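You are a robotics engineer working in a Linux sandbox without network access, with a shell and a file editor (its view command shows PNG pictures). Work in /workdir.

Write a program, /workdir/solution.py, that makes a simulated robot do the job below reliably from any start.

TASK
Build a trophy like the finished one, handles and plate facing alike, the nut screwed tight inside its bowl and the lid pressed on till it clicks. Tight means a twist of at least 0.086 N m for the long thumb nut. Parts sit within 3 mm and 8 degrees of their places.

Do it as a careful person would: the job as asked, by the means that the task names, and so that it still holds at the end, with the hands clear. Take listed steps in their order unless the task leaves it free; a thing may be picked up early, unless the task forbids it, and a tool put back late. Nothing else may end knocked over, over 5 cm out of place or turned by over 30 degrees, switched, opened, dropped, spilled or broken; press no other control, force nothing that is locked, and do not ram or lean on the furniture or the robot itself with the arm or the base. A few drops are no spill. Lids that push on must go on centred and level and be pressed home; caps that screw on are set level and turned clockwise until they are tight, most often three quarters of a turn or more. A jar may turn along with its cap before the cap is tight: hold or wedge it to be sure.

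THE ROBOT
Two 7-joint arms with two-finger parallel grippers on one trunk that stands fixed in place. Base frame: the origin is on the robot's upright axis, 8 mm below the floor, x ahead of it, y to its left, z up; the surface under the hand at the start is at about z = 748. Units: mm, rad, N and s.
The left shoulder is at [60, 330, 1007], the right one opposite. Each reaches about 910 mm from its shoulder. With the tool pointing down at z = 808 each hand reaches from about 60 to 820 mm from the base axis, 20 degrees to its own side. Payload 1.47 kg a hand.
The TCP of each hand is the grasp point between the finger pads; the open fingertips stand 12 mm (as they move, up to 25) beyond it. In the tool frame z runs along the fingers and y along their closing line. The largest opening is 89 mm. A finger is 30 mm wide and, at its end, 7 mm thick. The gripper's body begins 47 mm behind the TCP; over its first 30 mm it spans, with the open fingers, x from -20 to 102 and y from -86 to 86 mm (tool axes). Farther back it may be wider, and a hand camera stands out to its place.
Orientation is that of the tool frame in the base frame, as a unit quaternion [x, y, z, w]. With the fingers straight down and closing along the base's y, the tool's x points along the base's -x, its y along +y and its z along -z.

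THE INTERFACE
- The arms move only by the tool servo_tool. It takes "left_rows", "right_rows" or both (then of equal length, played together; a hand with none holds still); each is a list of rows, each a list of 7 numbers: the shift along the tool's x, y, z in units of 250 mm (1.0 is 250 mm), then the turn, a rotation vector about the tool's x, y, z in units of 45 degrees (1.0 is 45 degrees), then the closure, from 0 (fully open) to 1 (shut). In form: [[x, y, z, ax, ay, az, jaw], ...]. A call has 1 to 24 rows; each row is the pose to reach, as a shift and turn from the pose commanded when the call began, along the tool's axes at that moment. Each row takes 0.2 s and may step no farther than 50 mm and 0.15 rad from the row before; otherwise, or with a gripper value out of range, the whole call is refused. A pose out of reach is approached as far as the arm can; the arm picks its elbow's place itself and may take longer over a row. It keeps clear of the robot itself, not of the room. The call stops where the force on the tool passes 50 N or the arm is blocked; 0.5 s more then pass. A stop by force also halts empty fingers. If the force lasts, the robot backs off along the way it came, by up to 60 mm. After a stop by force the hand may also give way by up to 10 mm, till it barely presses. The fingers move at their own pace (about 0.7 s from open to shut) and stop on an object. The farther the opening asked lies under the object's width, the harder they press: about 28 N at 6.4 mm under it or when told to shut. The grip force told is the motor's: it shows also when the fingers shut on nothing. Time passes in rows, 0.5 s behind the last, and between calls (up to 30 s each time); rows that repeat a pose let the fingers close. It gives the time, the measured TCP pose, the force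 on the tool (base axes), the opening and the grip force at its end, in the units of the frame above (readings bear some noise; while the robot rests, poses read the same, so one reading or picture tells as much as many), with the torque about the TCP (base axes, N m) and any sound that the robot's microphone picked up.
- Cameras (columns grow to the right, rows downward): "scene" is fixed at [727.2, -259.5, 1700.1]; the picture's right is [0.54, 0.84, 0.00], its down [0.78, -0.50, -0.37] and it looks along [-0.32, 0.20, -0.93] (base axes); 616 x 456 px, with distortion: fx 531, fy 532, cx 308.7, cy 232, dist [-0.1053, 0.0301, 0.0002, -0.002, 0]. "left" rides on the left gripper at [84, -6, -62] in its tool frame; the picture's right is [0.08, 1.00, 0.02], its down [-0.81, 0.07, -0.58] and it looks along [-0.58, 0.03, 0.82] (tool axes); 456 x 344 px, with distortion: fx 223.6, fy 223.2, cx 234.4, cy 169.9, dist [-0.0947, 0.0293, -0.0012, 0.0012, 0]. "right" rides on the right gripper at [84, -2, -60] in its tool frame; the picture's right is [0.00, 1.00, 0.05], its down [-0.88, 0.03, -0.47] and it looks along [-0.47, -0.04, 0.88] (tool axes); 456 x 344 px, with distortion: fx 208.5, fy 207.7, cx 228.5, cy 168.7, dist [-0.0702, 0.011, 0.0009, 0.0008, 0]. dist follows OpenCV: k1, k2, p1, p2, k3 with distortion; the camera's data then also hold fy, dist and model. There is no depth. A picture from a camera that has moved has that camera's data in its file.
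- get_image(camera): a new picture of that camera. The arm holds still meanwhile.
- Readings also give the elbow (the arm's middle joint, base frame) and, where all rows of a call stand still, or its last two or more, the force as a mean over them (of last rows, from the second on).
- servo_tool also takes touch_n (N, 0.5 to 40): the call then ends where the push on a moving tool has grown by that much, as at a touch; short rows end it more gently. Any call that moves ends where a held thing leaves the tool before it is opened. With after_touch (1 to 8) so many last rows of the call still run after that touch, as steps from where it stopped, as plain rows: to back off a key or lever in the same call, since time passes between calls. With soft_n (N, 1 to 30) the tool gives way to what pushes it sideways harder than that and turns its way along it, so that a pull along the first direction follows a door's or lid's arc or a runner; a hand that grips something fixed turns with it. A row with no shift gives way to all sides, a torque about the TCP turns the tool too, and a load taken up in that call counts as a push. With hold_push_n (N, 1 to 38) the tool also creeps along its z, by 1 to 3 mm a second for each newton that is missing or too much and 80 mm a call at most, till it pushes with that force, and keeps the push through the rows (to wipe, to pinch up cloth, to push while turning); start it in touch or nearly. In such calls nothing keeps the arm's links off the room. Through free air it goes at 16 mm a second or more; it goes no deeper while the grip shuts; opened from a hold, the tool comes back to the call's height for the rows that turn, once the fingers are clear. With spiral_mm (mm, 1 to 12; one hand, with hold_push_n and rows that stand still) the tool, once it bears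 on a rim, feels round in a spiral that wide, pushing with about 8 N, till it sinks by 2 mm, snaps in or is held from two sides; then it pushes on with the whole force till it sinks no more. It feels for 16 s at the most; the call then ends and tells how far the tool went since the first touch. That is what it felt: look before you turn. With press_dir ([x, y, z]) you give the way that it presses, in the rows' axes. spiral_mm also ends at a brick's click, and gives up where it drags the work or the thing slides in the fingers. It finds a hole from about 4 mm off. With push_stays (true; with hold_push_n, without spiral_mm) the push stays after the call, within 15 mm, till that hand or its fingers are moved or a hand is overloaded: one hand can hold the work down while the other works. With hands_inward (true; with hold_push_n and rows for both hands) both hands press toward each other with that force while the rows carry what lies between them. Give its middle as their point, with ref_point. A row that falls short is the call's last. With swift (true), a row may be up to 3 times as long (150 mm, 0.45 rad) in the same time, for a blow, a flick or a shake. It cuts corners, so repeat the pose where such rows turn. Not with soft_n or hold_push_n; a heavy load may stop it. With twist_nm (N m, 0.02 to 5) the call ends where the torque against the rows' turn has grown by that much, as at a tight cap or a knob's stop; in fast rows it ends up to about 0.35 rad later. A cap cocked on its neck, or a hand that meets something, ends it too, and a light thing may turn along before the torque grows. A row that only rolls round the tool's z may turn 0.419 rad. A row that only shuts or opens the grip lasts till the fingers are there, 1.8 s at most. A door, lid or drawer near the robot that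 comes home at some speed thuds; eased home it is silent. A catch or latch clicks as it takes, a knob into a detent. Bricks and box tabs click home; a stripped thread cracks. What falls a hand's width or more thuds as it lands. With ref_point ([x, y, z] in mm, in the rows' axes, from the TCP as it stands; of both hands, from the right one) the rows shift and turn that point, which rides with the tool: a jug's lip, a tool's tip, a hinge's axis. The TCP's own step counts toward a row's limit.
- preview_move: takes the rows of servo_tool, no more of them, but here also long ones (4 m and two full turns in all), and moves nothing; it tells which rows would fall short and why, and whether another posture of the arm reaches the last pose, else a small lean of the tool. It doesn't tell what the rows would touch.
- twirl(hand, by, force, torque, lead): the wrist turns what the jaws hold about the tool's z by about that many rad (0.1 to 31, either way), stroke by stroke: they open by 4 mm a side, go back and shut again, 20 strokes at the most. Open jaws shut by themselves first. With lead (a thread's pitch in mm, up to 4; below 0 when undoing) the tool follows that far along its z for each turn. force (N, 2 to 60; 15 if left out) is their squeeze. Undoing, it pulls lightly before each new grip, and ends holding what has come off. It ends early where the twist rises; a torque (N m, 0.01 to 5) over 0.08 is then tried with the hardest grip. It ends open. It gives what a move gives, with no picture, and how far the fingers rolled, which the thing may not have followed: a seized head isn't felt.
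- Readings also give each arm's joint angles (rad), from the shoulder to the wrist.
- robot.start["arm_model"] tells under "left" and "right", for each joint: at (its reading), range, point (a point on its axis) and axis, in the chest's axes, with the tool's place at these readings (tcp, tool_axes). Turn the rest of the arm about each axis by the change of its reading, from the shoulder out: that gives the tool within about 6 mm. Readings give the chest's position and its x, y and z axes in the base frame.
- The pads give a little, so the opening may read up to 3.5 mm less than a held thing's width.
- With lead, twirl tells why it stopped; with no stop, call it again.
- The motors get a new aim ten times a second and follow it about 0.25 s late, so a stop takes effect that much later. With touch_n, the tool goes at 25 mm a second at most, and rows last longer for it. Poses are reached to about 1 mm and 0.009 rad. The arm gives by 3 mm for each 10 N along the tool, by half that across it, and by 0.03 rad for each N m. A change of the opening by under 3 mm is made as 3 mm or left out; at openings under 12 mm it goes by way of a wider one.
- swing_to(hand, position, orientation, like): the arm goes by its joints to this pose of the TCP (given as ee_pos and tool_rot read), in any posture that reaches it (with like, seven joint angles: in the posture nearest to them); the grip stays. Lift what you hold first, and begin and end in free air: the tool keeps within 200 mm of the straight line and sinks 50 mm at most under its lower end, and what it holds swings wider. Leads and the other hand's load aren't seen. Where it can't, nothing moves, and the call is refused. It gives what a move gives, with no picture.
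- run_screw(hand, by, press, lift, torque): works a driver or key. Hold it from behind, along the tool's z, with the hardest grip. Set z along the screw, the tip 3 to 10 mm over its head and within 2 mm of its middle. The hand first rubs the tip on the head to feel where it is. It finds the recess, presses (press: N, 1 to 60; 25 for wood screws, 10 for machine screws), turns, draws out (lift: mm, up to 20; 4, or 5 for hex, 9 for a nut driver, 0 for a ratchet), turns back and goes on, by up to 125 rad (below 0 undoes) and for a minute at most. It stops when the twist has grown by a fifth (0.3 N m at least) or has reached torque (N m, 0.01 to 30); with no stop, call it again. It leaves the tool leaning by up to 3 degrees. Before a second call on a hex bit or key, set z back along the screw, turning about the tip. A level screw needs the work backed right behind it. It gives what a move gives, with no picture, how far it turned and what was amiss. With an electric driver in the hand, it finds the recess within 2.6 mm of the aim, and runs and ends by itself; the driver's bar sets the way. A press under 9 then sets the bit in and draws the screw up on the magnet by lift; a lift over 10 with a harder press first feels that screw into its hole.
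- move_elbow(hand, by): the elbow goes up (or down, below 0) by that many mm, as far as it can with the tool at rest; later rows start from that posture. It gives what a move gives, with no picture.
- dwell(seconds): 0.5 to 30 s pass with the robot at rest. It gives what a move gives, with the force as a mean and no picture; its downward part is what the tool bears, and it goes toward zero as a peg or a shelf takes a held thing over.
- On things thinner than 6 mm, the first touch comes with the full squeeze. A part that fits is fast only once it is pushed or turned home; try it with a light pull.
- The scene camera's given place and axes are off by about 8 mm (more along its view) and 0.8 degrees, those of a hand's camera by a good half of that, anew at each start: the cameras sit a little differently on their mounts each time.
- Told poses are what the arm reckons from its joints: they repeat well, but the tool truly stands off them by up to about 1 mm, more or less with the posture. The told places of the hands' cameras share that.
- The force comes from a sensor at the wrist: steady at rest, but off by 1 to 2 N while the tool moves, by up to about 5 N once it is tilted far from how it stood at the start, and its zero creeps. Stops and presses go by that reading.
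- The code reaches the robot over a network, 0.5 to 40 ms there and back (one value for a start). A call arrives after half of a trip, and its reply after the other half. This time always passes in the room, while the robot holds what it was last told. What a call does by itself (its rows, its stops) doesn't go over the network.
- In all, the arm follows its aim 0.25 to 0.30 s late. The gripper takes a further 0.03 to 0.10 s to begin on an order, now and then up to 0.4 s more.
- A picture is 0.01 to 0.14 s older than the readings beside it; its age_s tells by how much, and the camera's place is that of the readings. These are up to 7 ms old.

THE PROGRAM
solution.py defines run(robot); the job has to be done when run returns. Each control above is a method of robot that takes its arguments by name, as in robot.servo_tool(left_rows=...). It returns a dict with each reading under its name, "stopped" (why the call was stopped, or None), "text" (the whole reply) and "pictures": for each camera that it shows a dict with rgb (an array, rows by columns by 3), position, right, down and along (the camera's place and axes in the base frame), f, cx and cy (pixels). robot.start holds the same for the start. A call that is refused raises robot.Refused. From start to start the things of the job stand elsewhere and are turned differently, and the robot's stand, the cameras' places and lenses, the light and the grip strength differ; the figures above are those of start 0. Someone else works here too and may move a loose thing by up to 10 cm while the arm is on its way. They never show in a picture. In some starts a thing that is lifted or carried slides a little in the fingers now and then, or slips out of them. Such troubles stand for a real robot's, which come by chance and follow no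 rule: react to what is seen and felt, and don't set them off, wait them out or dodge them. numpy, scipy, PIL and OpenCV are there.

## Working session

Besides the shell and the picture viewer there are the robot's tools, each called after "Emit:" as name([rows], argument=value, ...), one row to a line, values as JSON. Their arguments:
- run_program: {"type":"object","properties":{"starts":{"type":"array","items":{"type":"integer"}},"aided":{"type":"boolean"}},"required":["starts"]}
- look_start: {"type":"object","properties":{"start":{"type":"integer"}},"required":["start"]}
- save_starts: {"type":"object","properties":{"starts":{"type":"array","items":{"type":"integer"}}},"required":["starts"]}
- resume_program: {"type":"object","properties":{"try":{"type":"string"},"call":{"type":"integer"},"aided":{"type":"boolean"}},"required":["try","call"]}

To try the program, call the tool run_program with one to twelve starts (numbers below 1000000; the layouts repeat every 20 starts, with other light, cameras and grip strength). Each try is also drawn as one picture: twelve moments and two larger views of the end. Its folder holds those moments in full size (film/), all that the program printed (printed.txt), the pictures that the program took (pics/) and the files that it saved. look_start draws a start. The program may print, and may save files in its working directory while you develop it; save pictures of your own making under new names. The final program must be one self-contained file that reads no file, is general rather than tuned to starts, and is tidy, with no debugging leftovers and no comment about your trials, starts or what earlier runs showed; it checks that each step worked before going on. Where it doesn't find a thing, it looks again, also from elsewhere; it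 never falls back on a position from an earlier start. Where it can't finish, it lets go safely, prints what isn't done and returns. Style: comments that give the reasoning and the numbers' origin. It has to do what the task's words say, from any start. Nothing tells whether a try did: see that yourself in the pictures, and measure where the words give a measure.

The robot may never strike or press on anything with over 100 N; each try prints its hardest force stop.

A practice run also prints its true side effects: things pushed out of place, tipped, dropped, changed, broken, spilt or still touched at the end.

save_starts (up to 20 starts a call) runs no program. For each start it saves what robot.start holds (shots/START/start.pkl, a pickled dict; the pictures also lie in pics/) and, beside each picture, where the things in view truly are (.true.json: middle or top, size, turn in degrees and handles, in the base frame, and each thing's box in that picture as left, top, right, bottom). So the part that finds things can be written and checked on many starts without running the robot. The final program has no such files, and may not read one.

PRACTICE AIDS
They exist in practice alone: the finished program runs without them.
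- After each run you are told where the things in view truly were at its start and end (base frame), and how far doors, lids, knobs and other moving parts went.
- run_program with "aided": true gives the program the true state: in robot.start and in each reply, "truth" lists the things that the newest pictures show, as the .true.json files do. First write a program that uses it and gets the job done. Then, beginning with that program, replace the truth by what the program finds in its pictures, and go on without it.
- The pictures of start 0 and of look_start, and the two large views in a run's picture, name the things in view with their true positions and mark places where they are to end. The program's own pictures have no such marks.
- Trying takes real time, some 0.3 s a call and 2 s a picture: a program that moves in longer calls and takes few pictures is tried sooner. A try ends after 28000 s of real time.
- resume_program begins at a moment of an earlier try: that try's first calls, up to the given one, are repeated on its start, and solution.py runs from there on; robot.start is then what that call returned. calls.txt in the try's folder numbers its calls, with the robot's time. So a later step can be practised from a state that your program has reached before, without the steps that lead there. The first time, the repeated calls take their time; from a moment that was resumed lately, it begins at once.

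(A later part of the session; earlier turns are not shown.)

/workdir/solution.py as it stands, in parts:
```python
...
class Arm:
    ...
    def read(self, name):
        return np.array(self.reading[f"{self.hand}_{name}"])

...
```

View /workdir/view/s.png

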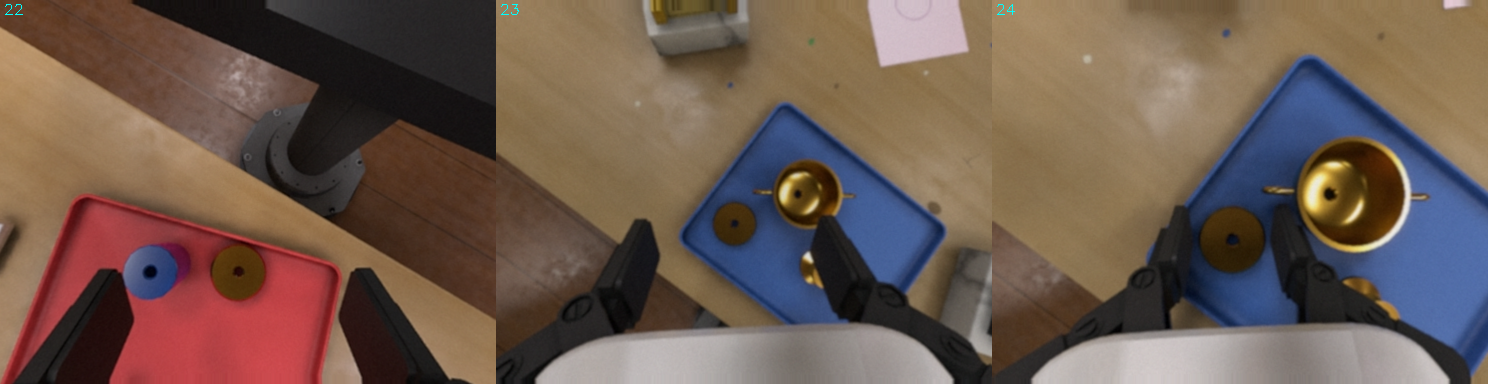

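Emit:
run_program(starts=[450,451,452,453,454,455,456,457,458,459])

```text
start 450: the program ran to its end; ended at 679 s after 297 calls; force stops 0; side effects: none; picture: runs/049_start450/film.png
truly, at the start (base frame, mm): marble trophy base middle [460.0, -45.0, 823.0], turned -165.0 degrees; trophy plate middle [502.0, -315.0, 769.0], turned 102.0 degrees; trophy plinth middle [503.0, -231.0, 760.0], turned 65.0 degrees; trophy collar middle [436.0, -170.0, 757.0], turned 29.0 degrees; trophy column middle [412.0, -265.0, 774.0], turned -72.0 degrees; trophy collar middle [443.0, 185.0, 757.0], turned -154.0 degrees; trophy stem middle [469.0, 120.0, 765.0], turned -162.0 degrees; trophy bowl middle [506.0, 219.0, 771.0], turned -130.0 degrees; long thumb nut middle [595.0, -416.0, 757.0], turned 178.0 degrees; star lid middle [539.0, 124.0, 783.0], turned 165.0 degrees; red trophy parts tray middle [472.0, -252.0, 758.0], turned -106.0 degrees; blue trophy parts tray middle [500.0, 156.0, 756.0], turned -73.0 degrees; paint brush middle [641.0, -258.0, 754.0], turned 76.0 degrees; paint brush middle [678.0, -286.0, 754.0], turned 84.0 degrees; blunt pencil middle [623.0, -527.0, 753.0], turned 81.0 degrees; award card middle [759.0, -30.0, 751.0], turned -88.0 degrees
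truly, at the end (base frame, mm): marble trophy base middle [460.0, -46.0, 823.0], turned -165.0 degrees; trophy plate middle [449.0, -5.0, 795.0], turned -165.0 degrees; trophy plinth middle [464.0, -59.0, 786.0], turned 105.0 degrees; trophy collar middle [464.0, -59.0, 847.0], turned -2.0 degrees; trophy column middle [463.0, -59.0, 822.0], turned 122.0 degrees; trophy collar middle [463.0, -59.0, 797.0], turned 50.0 degrees; trophy stem middle [464.0, -59.0, 863.0], turned 109.0 degrees; trophy bowl middle [464.0, -59.0, 893.0], turned 15.0 degrees; long thumb nut middle [464.0, -59.0, 906.0], turned 81.0 degrees; star lid middle [464.0, -59.0, 935.0], turned -165.0 degrees; finished trophy middle [605.0, 421.0, 858.0], turned -115.0 degrees
The trophy is built: the nut is tight and the lid has clicked.

start 451: the program ran to its end; ended at 799 s after 340 calls; force stops 0; side effects: none; picture: runs/049_start451/film.png
truly, at the start (base frame, mm): marble trophy base middle [548.0, -127.0, 808.0], turned -1.0 degrees; trophy plate middle [625.0, -394.0, 754.0], turned -11.0 degrees; trophy plinth middle [624.0, -292.0, 745.0], turned -85.0 degrees; trophy collar middle [562.0, -267.0, 742.0], turned 96.0 degrees; trophy column middle [560.0, -354.0, 759.0], turned 39.0 degrees; trophy collar middle [531.0, 133.0, 742.0], turned -96.0 degrees; trophy stem middle [515.0, 78.0, 750.0], turned 60.0 degrees; trophy bowl middle [616.0, 138.0, 756.0], turned 70.0 degrees; long thumb nut middle [601.0, -500.0, 742.0], turned 112.0 degrees; star lid middle [594.0, 8.0, 768.0], turned -34.0 degrees; blue trophy parts tray middle [572.0, 73.0, 741.0], turned -97.0 degrees; red trophy parts tray middle [592.0, -329.0, 743.0], turned -97.0 degrees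; finished trophy middle [601.0, 338.0, 843.0], turned -108.0 degrees
truly, at the end (base frame, mm): marble trophy base middle [548.0, -127.0, 808.0], turned -1.0 degrees; trophy plate middle [548.0, -169.0, 780.0], turned -1.0 degrees; trophy plinth middle [549.0, -113.0, 771.0], turned -91.0 degrees; trophy collar middle [549.0, -112.0, 782.0], turned 9.0 degrees; trophy column middle [549.0, -113.0, 807.0], turned -8.0 degrees; trophy collar middle [549.0, -113.0, 832.0], turned -45.0 degrees; trophy stem middle [549.0, -113.0, 848.0], turned 14.0 degrees; trophy bowl middle [549.0, -113.0, 878.0], turned -2.0 degrees; long thumb nut middle [548.0, -113.0, 891.0], turned -107.0 degrees; star lid middle [549.0, -113.0, 920.0], turned 179.0 degrees
Setback with the collar: the hand met something on its way to the collar
Setback with the collar: the hand met something on its way to the collar
Setback with the bowl: the bowl isn't where it was
The trophy is built: the nut is tight and the lid has clicked.

start 452: the program ran to its end; ended at 871 s after 359 calls; force stops 0; side effects: none; picture: runs/049_start452/film.png
truly, at the start (base frame, mm): marble trophy base middle [555.0, 123.0, 805.0], turned -152.0 degrees; trophy plate middle [503.0, 311.0, 751.0], turned -83.0 degrees; trophy plinth middle [462.0, 402.0, 742.0], turned 28.0 degrees; trophy collar middle [411.0, 359.0, 739.0], turned -164.0 degrees; trophy column middle [447.0, 283.0, 756.0], turned -131.0 degrees; trophy collar middle [405.0, -52.0, 739.0], turned -28.0 degrees; trophy stem middle [451.0, -146.0, 747.0], turned -72.0 degrees; trophy bowl middle [482.0, -50.0, 753.0], turned 142.0 degrees; long thumb nut middle [537.0, -113.0, 743.0], turned 31.0 degrees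; star lid middle [570.0, -229.0, 761.0], turned -73.0 degrees; red trophy parts tray middle [470.0, 322.0, 740.0], turned -62.0 degrees; blue trophy parts tray middle [485.0, -100.0, 738.0], turned -70.0 degrees; paint brush middle [647.0, -103.0, 736.0], turned 95.0 degrees; finished trophy middle [465.0, 567.0, 839.0], turned -109.0 degrees; paint brush middle [694.0, -70.0, 736.0], turned 101.0 degrees; greeting card middle [665.0, 472.0, 731.0], turned -76.0 degrees
truly, at the end (base frame, mm): marble trophy base middle [556.0, 123.0, 805.0], turned -152.0 degrees; trophy plate middle [537.0, 161.0, 777.0], turned -152.0 degrees; trophy plinth middle [562.0, 111.0, 768.0], turned -152.0 degrees; trophy collar middle [563.0, 111.0, 779.0], turned -130.0 degrees; trophy column middle [563.0, 111.0, 804.0], turned 169.0 degrees; trophy collar middle [563.0, 110.0, 828.0], turned 17.0 degrees; trophy stem middle [563.0, 110.0, 844.0], turned 112.0 degrees; trophy bowl middle [563.0, 110.0, 874.0], turned 28.0 degrees; long thumb nut middle [563.0, 110.0, 887.0], turned 99.0 degrees; star lid middle [563.0, 110.0, 917.0], turned -152.0 degrees; finished trophy middle [465.0, 567.0, 839.0], turned -109.0 degrees
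truly, parts that move: glue gun stand switch turns from -12 (shut) to 12 (open) degrees: -12 at the start, -12 to -12 on the way, -12 at the end; sharpener crank turns from 0 (shut) to 360 (open) degrees: -0 at the start, -0 to -0 on the way, -0 at the end
Setback with the column: the column isn't where it was
The trophy is built: the nut is tight and the lid has clicked.

start 453: the program ran to its end; ended at 749 s after 311 calls; force stops 0; side effects: none; picture: runs/049_start453/film.png
truly, at the start (base frame, mm): marble trophy base middle [609.0, -8.0, 811.0], turned 75.0 degrees; trophy plate middle [497.0, -158.0, 757.0], turned 77.0 degrees; trophy plinth middle [514.0, -286.0, 748.0], turned -29.0 degrees; trophy collar middle [595.0, -245.0, 745.0], turned -144.0 degrees; trophy column middle [586.0, -184.0, 762.0], turned 142.0 degrees; trophy collar middle [508.0, 141.0, 745.0], turned -164.0 degrees; trophy stem middle [549.0, 224.0, 753.0], turned 166.0 degrees; trophy bowl middle [442.0, 180.0, 759.0], turned 167.0 degrees; long thumb nut middle [610.0, -334.0, 745.0], turned 29.0 degrees; star lid middle [482.0, 260.0, 771.0], turned 91.0 degrees; blue trophy parts tray middle [509.0, 216.0, 744.0], turned 76.0 degrees; red trophy parts tray middle [544.0, -218.0, 746.0], turned 99.0 degrees; finished trophy middle [557.0, 394.0, 846.0], turned -104.0 degrees; greeting card middle [733.0, 278.0, 737.0], turned -100.0 degrees; paint brush middle [710.0, -273.0, 742.0], turned 102.0 degrees; award card middle [800.0, 39.0, 739.0], turned -83.0 degrees
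truly, at the end (base frame, mm): marble trophy base middle [609.0, -7.0, 811.0], turned 75.0 degrees; trophy plate middle [650.0, -18.0, 783.0], turned 75.0 degrees; trophy plinth middle [596.0, -4.0, 774.0], turned 75.0 degrees; trophy collar middle [596.0, -3.0, 785.0], turned 172.0 degrees; trophy column middle [596.0, -3.0, 810.0], turned -137.0 degrees; trophy collar middle [596.0, -3.0, 835.0], turned -165.0 degrees; trophy stem middle [596.0, -3.0, 851.0], turned 20.0 degrees; trophy bowl middle [596.0, -3.0, 881.0], turned -106.0 degrees; star lid middle [596.0, -3.0, 923.0], turned -105.0 degrees; finished trophy middle [557.0, 394.0, 846.0], turned -104.0 degrees
The trophy is built: the nut is tight and the lid has clicked.

start 454: the program ran to its end; ended at 761 s after 327 calls; force stops 0; side effects: none; picture: runs/049_start454/film.png
truly, at the start (base frame, mm): marble trophy base middle [501.0, 15.0, 823.0], turned -128.0 degrees; trophy plate middle [442.0, -238.0, 769.0], turned 13.0 degrees; trophy plinth middle [488.0, -148.0, 760.0], turned -154.0 degrees; trophy collar middle [415.0, -74.0, 757.0], turned 51.0 degrees; trophy column middle [376.0, -163.0, 774.0], turned 25.0 degrees; trophy collar middle [406.0, 315.0, 757.0], turned -26.0 degrees; trophy stem middle [429.0, 233.0, 765.0], turned -30.0 degrees; trophy bowl middle [479.0, 270.0, 771.0], turned 134.0 degrees; long thumb nut middle [430.0, 190.0, 773.0], turned -11.0 degrees; star lid middle [509.0, 178.0, 783.0], turned -100.0 degrees; blue trophy parts tray middle [459.0, 239.0, 756.0], turned -83.0 degrees; red trophy parts tray middle [437.0, -162.0, 758.0], turned -117.0 degrees; finished trophy middle [526.0, 493.0, 858.0], turned -101.0 degrees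; greeting card middle [680.0, 303.0, 749.0], turned -134.0 degrees; paint brush middle [587.0, -186.0, 754.0], turned 83.0 degrees; paint brush middle [626.0, -170.0, 754.0], turned 88.0 degrees
truly, at the end (base frame, mm): marble trophy base middle [501.0, 15.0, 823.0], turned -128.0 degrees; trophy plate middle [467.0, 41.0, 795.0], turned -128.0 degrees; trophy plinth middle [512.0, 6.0, 786.0], turned -129.0 degrees; trophy collar middle [512.0, 6.0, 847.0], turned 64.0 degrees; trophy column middle [512.0, 6.0, 822.0], turned -104.0 degrees; trophy collar middle [512.0, 6.0, 797.0], turned 25.0 degrees; trophy stem middle [512.0, 6.0, 863.0], turned -166.0 degrees; trophy bowl middle [512.0, 6.0, 893.0], turned 52.0 degrees; star lid middle [512.0, 6.0, 935.0], turned -129.0 degrees; finished trophy middle [526.0, 493.0, 858.0], turned -101.0 degrees; blunt pencil middle [516.0, -416.0, 753.0], turned 124.0 degrees
truly, parts that move: glue gun stand switch turns from -12 (shut) to 12 (open) degrees: -12 at the start, -12 to -12 on the way, -12 at the end; shavings drawer slides from 0 (shut) to 60 (open) mm: 0 at the start, 0 to 0 on the way, 0 at the end; sharpener crank turns from 0 (shut) to 360 (open) degrees: -0 at the start, -0 to -0 on the way, -0 at the end
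Setback with the plinth: stopped in row 4 (right hand): the held thing left the tool; the commanded pose is now the measured one
The trophy is built: the nut is tight and the lid has clicked.

start 455: the program ran to its end; ended at 674 s after 276 calls; force stops 0; side effects: none; picture: runs/049_start455/film.png
truly, at the start (base frame, mm): marble trophy base middle [567.0, 127.0, 810.0], turned 139.0 degrees; trophy plate middle [445.0, -40.0, 756.0], turned -16.0 degrees; trophy plinth middle [458.0, -129.0, 747.0], turned 76.0 degrees; trophy collar middle [526.0, -126.0, 744.0], turned 95.0 degrees; trophy column middle [522.0, -68.0, 761.0], turned -128.0 degrees; trophy collar middle [523.0, 277.0, 744.0], turned 129.0 degrees; trophy stem middle [491.0, 335.0, 752.0], turned -57.0 degrees; trophy bowl middle [426.0, 261.0, 758.0], turned -147.0 degrees; long thumb nut middle [614.0, -251.0, 744.0], turned 167.0 degrees; star lid middle [524.0, -264.0, 766.0], turned 40.0 degrees; blue trophy parts tray middle [472.0, 320.0, 743.0], turned 104.0 degrees; red trophy parts tray middle [496.0, -95.0, 745.0], turned 91.0 degrees; finished trophy middle [493.0, 603.0, 845.0], turned -95.0 degrees; greeting card middle [652.0, 479.0, 737.0], turned -48.0 degrees; award card middle [731.0, 180.0, 738.0], turned -77.0 degrees; award card middle [731.0, 180.0, 737.0], turned -79.0 degrees
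truly, at the end (base frame, mm): marble trophy base middle [566.0, 127.0, 810.0], turned 139.0 degrees; trophy plate middle [594.0, 158.0, 782.0], turned 139.0 degrees; trophy plinth middle [557.0, 116.0, 773.0], turned -131.0 degrees; trophy collar middle [557.0, 116.0, 834.0], turned -169.0 degrees; trophy column middle [557.0, 116.0, 809.0], turned -170.0 degrees; trophy collar middle [557.0, 116.0, 784.0], turned 164.0 degrees; trophy stem middle [557.0, 116.0, 850.0], turned 90.0 degrees; trophy bowl middle [557.0, 116.0, 880.0], turned -41.0 degrees; long thumb nut middle [557.0, 116.0, 893.0], turned 128.0 degrees; star lid middle [557.0, 116.0, 922.0], turned 139.0 degrees; finished trophy middle [493.0, 603.0, 845.0], turned -95.0 degrees; blue trophy parts tray middle [472.0, 320.0, 743.0], turned 104.0 degrees
truly, parts that move: glue gun stand switch turns from -12 (shut) to 12 (open) degrees: -12 at the start, -12 to -12 on the way, -12 at the end
The trophy is built: the nut is tight and the lid has clicked.

start 456: the program ran to its end; ended at 723 s after 304 calls; force stops 0; side effects: none; picture: runs/049_start456/film.png
truly, at the start (base frame, mm): marble trophy base middle [465.0, 122.0, 808.0], turned 93.0 degrees; trophy plate middle [495.0, 261.0, 754.0], turned -160.0 degrees; trophy plinth middle [541.0, 355.0, 745.0], turned -165.0 degrees; trophy collar middle [446.0, 398.0, 742.0], turned -87.0 degrees; trophy column middle [427.0, 277.0, 759.0], turned 165.0 degrees; trophy collar middle [491.0, -38.0, 742.0], turned 162.0 degrees; trophy stem middle [486.0, -113.0, 750.0], turned -111.0 degrees; trophy bowl middle [543.0, -84.0, 756.0], turned 167.0 degrees; long thumb nut middle [573.0, -264.0, 742.0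], turned -78.0 degrees; star lid middle [555.0, -154.0, 768.0], turned -10.0 degrees; red trophy parts tray middle [486.0, 317.0, 743.0], turned -102.0 degrees; finished trophy middle [497.0, 519.0, 843.0], turned -36.0 degrees; blue trophy parts tray middle [514.0, -114.0, 741.0], turned -95.0 degrees; paint brush middle [673.0, -50.0, 739.0], turned 103.0 degrees; greeting card middle [741.0, 389.0, 734.0], turned -38.0 degrees
truly, at the end (base frame, mm): marble trophy base middle [465.0, 122.0, 808.0], turned 93.0 degrees; trophy plate middle [507.0, 124.0, 780.0], turned 93.0 degrees; trophy plinth middle [450.0, 122.0, 771.0], turned -87.0 degrees; trophy collar middle [451.0, 122.0, 832.0], turned -104.0 degrees; trophy column middle [451.0, 122.0, 807.0], turned -103.0 degrees; trophy collar middle [451.0, 122.0, 782.0], turned 59.0 degrees; trophy stem middle [450.0, 122.0, 848.0], turned -176.0 degrees; trophy bowl middle [451.0, 122.0, 878.0], turned -87.0 degrees; long thumb nut middle [451.0, 122.0, 891.0], turned -93.0 degrees; star lid middle [451.0, 122.0, 920.0], turned 93.0 degrees; finished trophy middle [497.0, 519.0, 843.0], turned -36.0 degrees
truly, parts that move: glue gun stand switch turns from -12 (shut) to 12 (open) degrees: -12 at the start, -12 to -12 on the way, -12 at the end; sharpener crank turns from 0 (shut) to 360 (open) degrees: -0 at the start, -0 to -0 on the way, -0 at the end
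Setback with the collar: the collar was lost from sight
The trophy is built: the nut is tight and the lid has clicked.

start 457: the program ran to its end; ended at 755 s after 313 calls; force stops 0; side effects: none; picture: runs/049_start457/film.png
truly, at the start (base frame, mm): marble trophy base middle [563.0, -82.0, 818.0], turned -114.0 degrees; trophy plate middle [556.0, 91.0, 764.0], turned -76.0 degrees; trophy plinth middle [558.0, 184.0, 755.0], turned -5.0 degrees; trophy collar middle [472.0, 171.0, 752.0], turned 75.0 degrees; trophy column middle [512.0, 97.0, 769.0], turned -180.0 degrees; trophy collar middle [397.0, -211.0, 752.0], turned -109.0 degrees; trophy stem middle [384.0, -267.0, 760.0], turned 85.0 degrees; trophy bowl middle [457.0, -246.0, 766.0], turned -77.0 degrees; long thumb nut middle [425.0, -348.0, 756.0], turned 148.0 degrees; star lid middle [471.0, -447.0, 774.0], turned -153.0 degrees; blue trophy parts tray middle [441.0, -273.0, 751.0], turned -98.0 degrees; red trophy parts tray middle [538.0, 133.0, 753.0], turned -82.0 degrees; paint brush middle [634.0, -355.0, 749.0], turned 81.0 degrees; paint brush middle [663.0, -327.0, 749.0], turned 84.0 degrees; finished trophy middle [655.0, 376.0, 852.0], turned -113.0 degrees; blunt pencil middle [580.0, -573.0, 747.0], turned 70.0 degrees
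truly, at the end (base frame, mm): marble trophy base middle [563.0, -82.0, 818.0], turned -114.0 degrees; trophy plate middle [525.0, -65.0, 790.0], turned -114.0 degrees; trophy plinth middle [575.0, -88.0, 781.0], turned -115.0 degrees; trophy collar middle [575.0, -88.0, 792.0], turned 163.0 degrees; trophy column middle [576.0, -88.0, 817.0], turned 88.0 degrees; trophy collar middle [576.0, -87.0, 842.0], turned 151.0 degrees; trophy stem middle [576.0, -87.0, 858.0], turned 172.0 degrees; trophy bowl middle [576.0, -87.0, 888.0], turned -116.0 degrees; long thumb nut middle [576.0, -87.0, 901.0], turned 116.0 degrees; star lid middle [576.0, -87.0, 930.0], turned -114.0 degrees
Setback with the plate: the hand met something on its way to the plate
Setback with the column: the column isn't where it was
The trophy is built: the nut is tight and the lid has clicked.

start 458: the program ran to its end; ended at 784 s after 334 calls; force stops 0; side effects: none; picture: runs/049_start458/film.png
truly, at the start (base frame, mm): marble trophy base middle [696.0, -94.0, 809.0], turned -59.0 degrees; trophy plate middle [502.0, -249.0, 754.0], turned -82.0 degrees; trophy plinth middle [497.0, -341.0, 745.0], turned 11.0 degrees; trophy collar middle [587.0, -351.0, 742.0], turned 92.0 degrees; trophy column middle [574.0, -218.0, 759.0], turned 178.0 degrees; trophy collar middle [656.0, 10.0, 742.0], turned -73.0 degrees; trophy stem middle [671.0, 114.0, 750.0], turned -34.0 degrees; trophy bowl middle [582.0, 62.0, 756.0], turned 114.0 degrees; long thumb nut middle [566.0, -477.0, 742.0], turned 120.0 degrees; star lid middle [585.0, 145.0, 769.0], turned -63.0 degrees; red trophy parts tray middle [538.0, -274.0, 743.0], turned 92.0 degrees; blue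 trophy parts tray middle [622.0, 101.0, 741.0], turned 75.0 degrees; paint brush middle [695.0, -357.0, 740.0], turned 83.0 degrees
truly, at the end (base frame, mm): marble trophy base middle [671.0, -112.0, 809.0], turned -59.0 degrees; trophy plate middle [635.0, -132.0, 780.0], turned -59.0 degrees; trophy plinth middle [684.0, -104.0, 771.0], turned 30.0 degrees; trophy collar middle [683.0, -105.0, 782.0], turned -5.0 degrees; trophy column middle [683.0, -104.0, 807.0], turned 74.0 degrees; trophy collar middle [683.0, -104.0, 832.0], turned -133.0 degrees; trophy stem middle [684.0, -105.0, 848.0], turned -12.0 degrees; trophy bowl middle [684.0, -105.0, 878.0], turned -60.0 degrees; long thumb nut middle [683.0, -105.0, 891.0], turned 111.0 degrees; star lid middle [684.0, -105.0, 921.0], turned 121.0 degrees
Setback with the plate: the base isn't where it was
The trophy is built: the nut is tight and the lid has clicked.

start 459: the program ran to its end; ended at 727 s after 307 calls; force stops 0; side effects: none; picture: runs/049_start459/film.png
truly, at the start (base frame, mm): marble trophy base middle [629.0, 160.0, 813.0], turned 53.0 degrees; trophy plate middle [591.0, -9.0, 759.0], turned -150.0 degrees; trophy plinth middle [600.0, -121.0, 750.0], turned 15.0 degrees; trophy collar middle [668.0, -91.0, 747.0], turned 113.0 degrees; trophy column middle [666.0, -25.0, 764.0], turned 60.0 degrees; trophy collar middle [595.0, 328.0, 747.0], turned 158.0 degrees; trophy stem middle [576.0, 391.0, 755.0], turned 169.0 degrees; trophy bowl middle [501.0, 317.0, 761.0], turned -13.0 degrees; long thumb nut middle [564.0, 445.0, 751.0], turned -22.0 degrees; star lid middle [648.0, -218.0, 769.0], turned 34.0 degrees; blue trophy parts tray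 middle [543.0, 356.0, 746.0], turned 105.0 degrees; red trophy parts tray middle [631.0, -63.0, 748.0], turned 103.0 degrees; paint brush middle [752.0, -59.0, 744.0], turned 97.0 degrees; finished trophy middle [556.0, 615.0, 848.0], turned -24.0 degrees; greeting card middle [725.0, 473.0, 739.0], turned -103.0 degrees; paint brush middle [788.0, -52.0, 744.0], turned 98.0 degrees
truly, at the end (base frame, mm): marble trophy base middle [629.0, 161.0, 813.0], turned 53.0 degrees; trophy plate middle [663.0, 136.0, 785.0], turned 53.0 degrees; trophy plinth middle [618.0, 170.0, 776.0], turned -36.0 degrees; trophy collar middle [618.0, 170.0, 787.0], turned 68.0 degrees; trophy column middle [618.0, 169.0, 812.0], turned 111.0 degrees; trophy collar middle [618.0, 169.0, 837.0], turned -150.0 degrees; trophy stem middle [617.0, 169.0, 853.0], turned -124.0 degrees; trophy bowl middle [618.0, 169.0, 883.0], turned 53.0 degrees; long thumb nut middle [618.0, 169.0, 896.0], turned -127.0 degrees; star lid middle [618.0, 169.0, 925.0], turned 53.0 degrees; finished trophy middle [556.0, 615.0, 848.0], turned -24.0 degrees
The trophy is built: the nut is tight and the lid has clicked.
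```

```bash
cd /workdir && cmp solution.py dev/solution_047.py && echo same && python -c "import ast;ast.parse(open('solution.py').read());print('parses')" && wc -l solution.py
```

```text
same
parses
1840 solution.py
```

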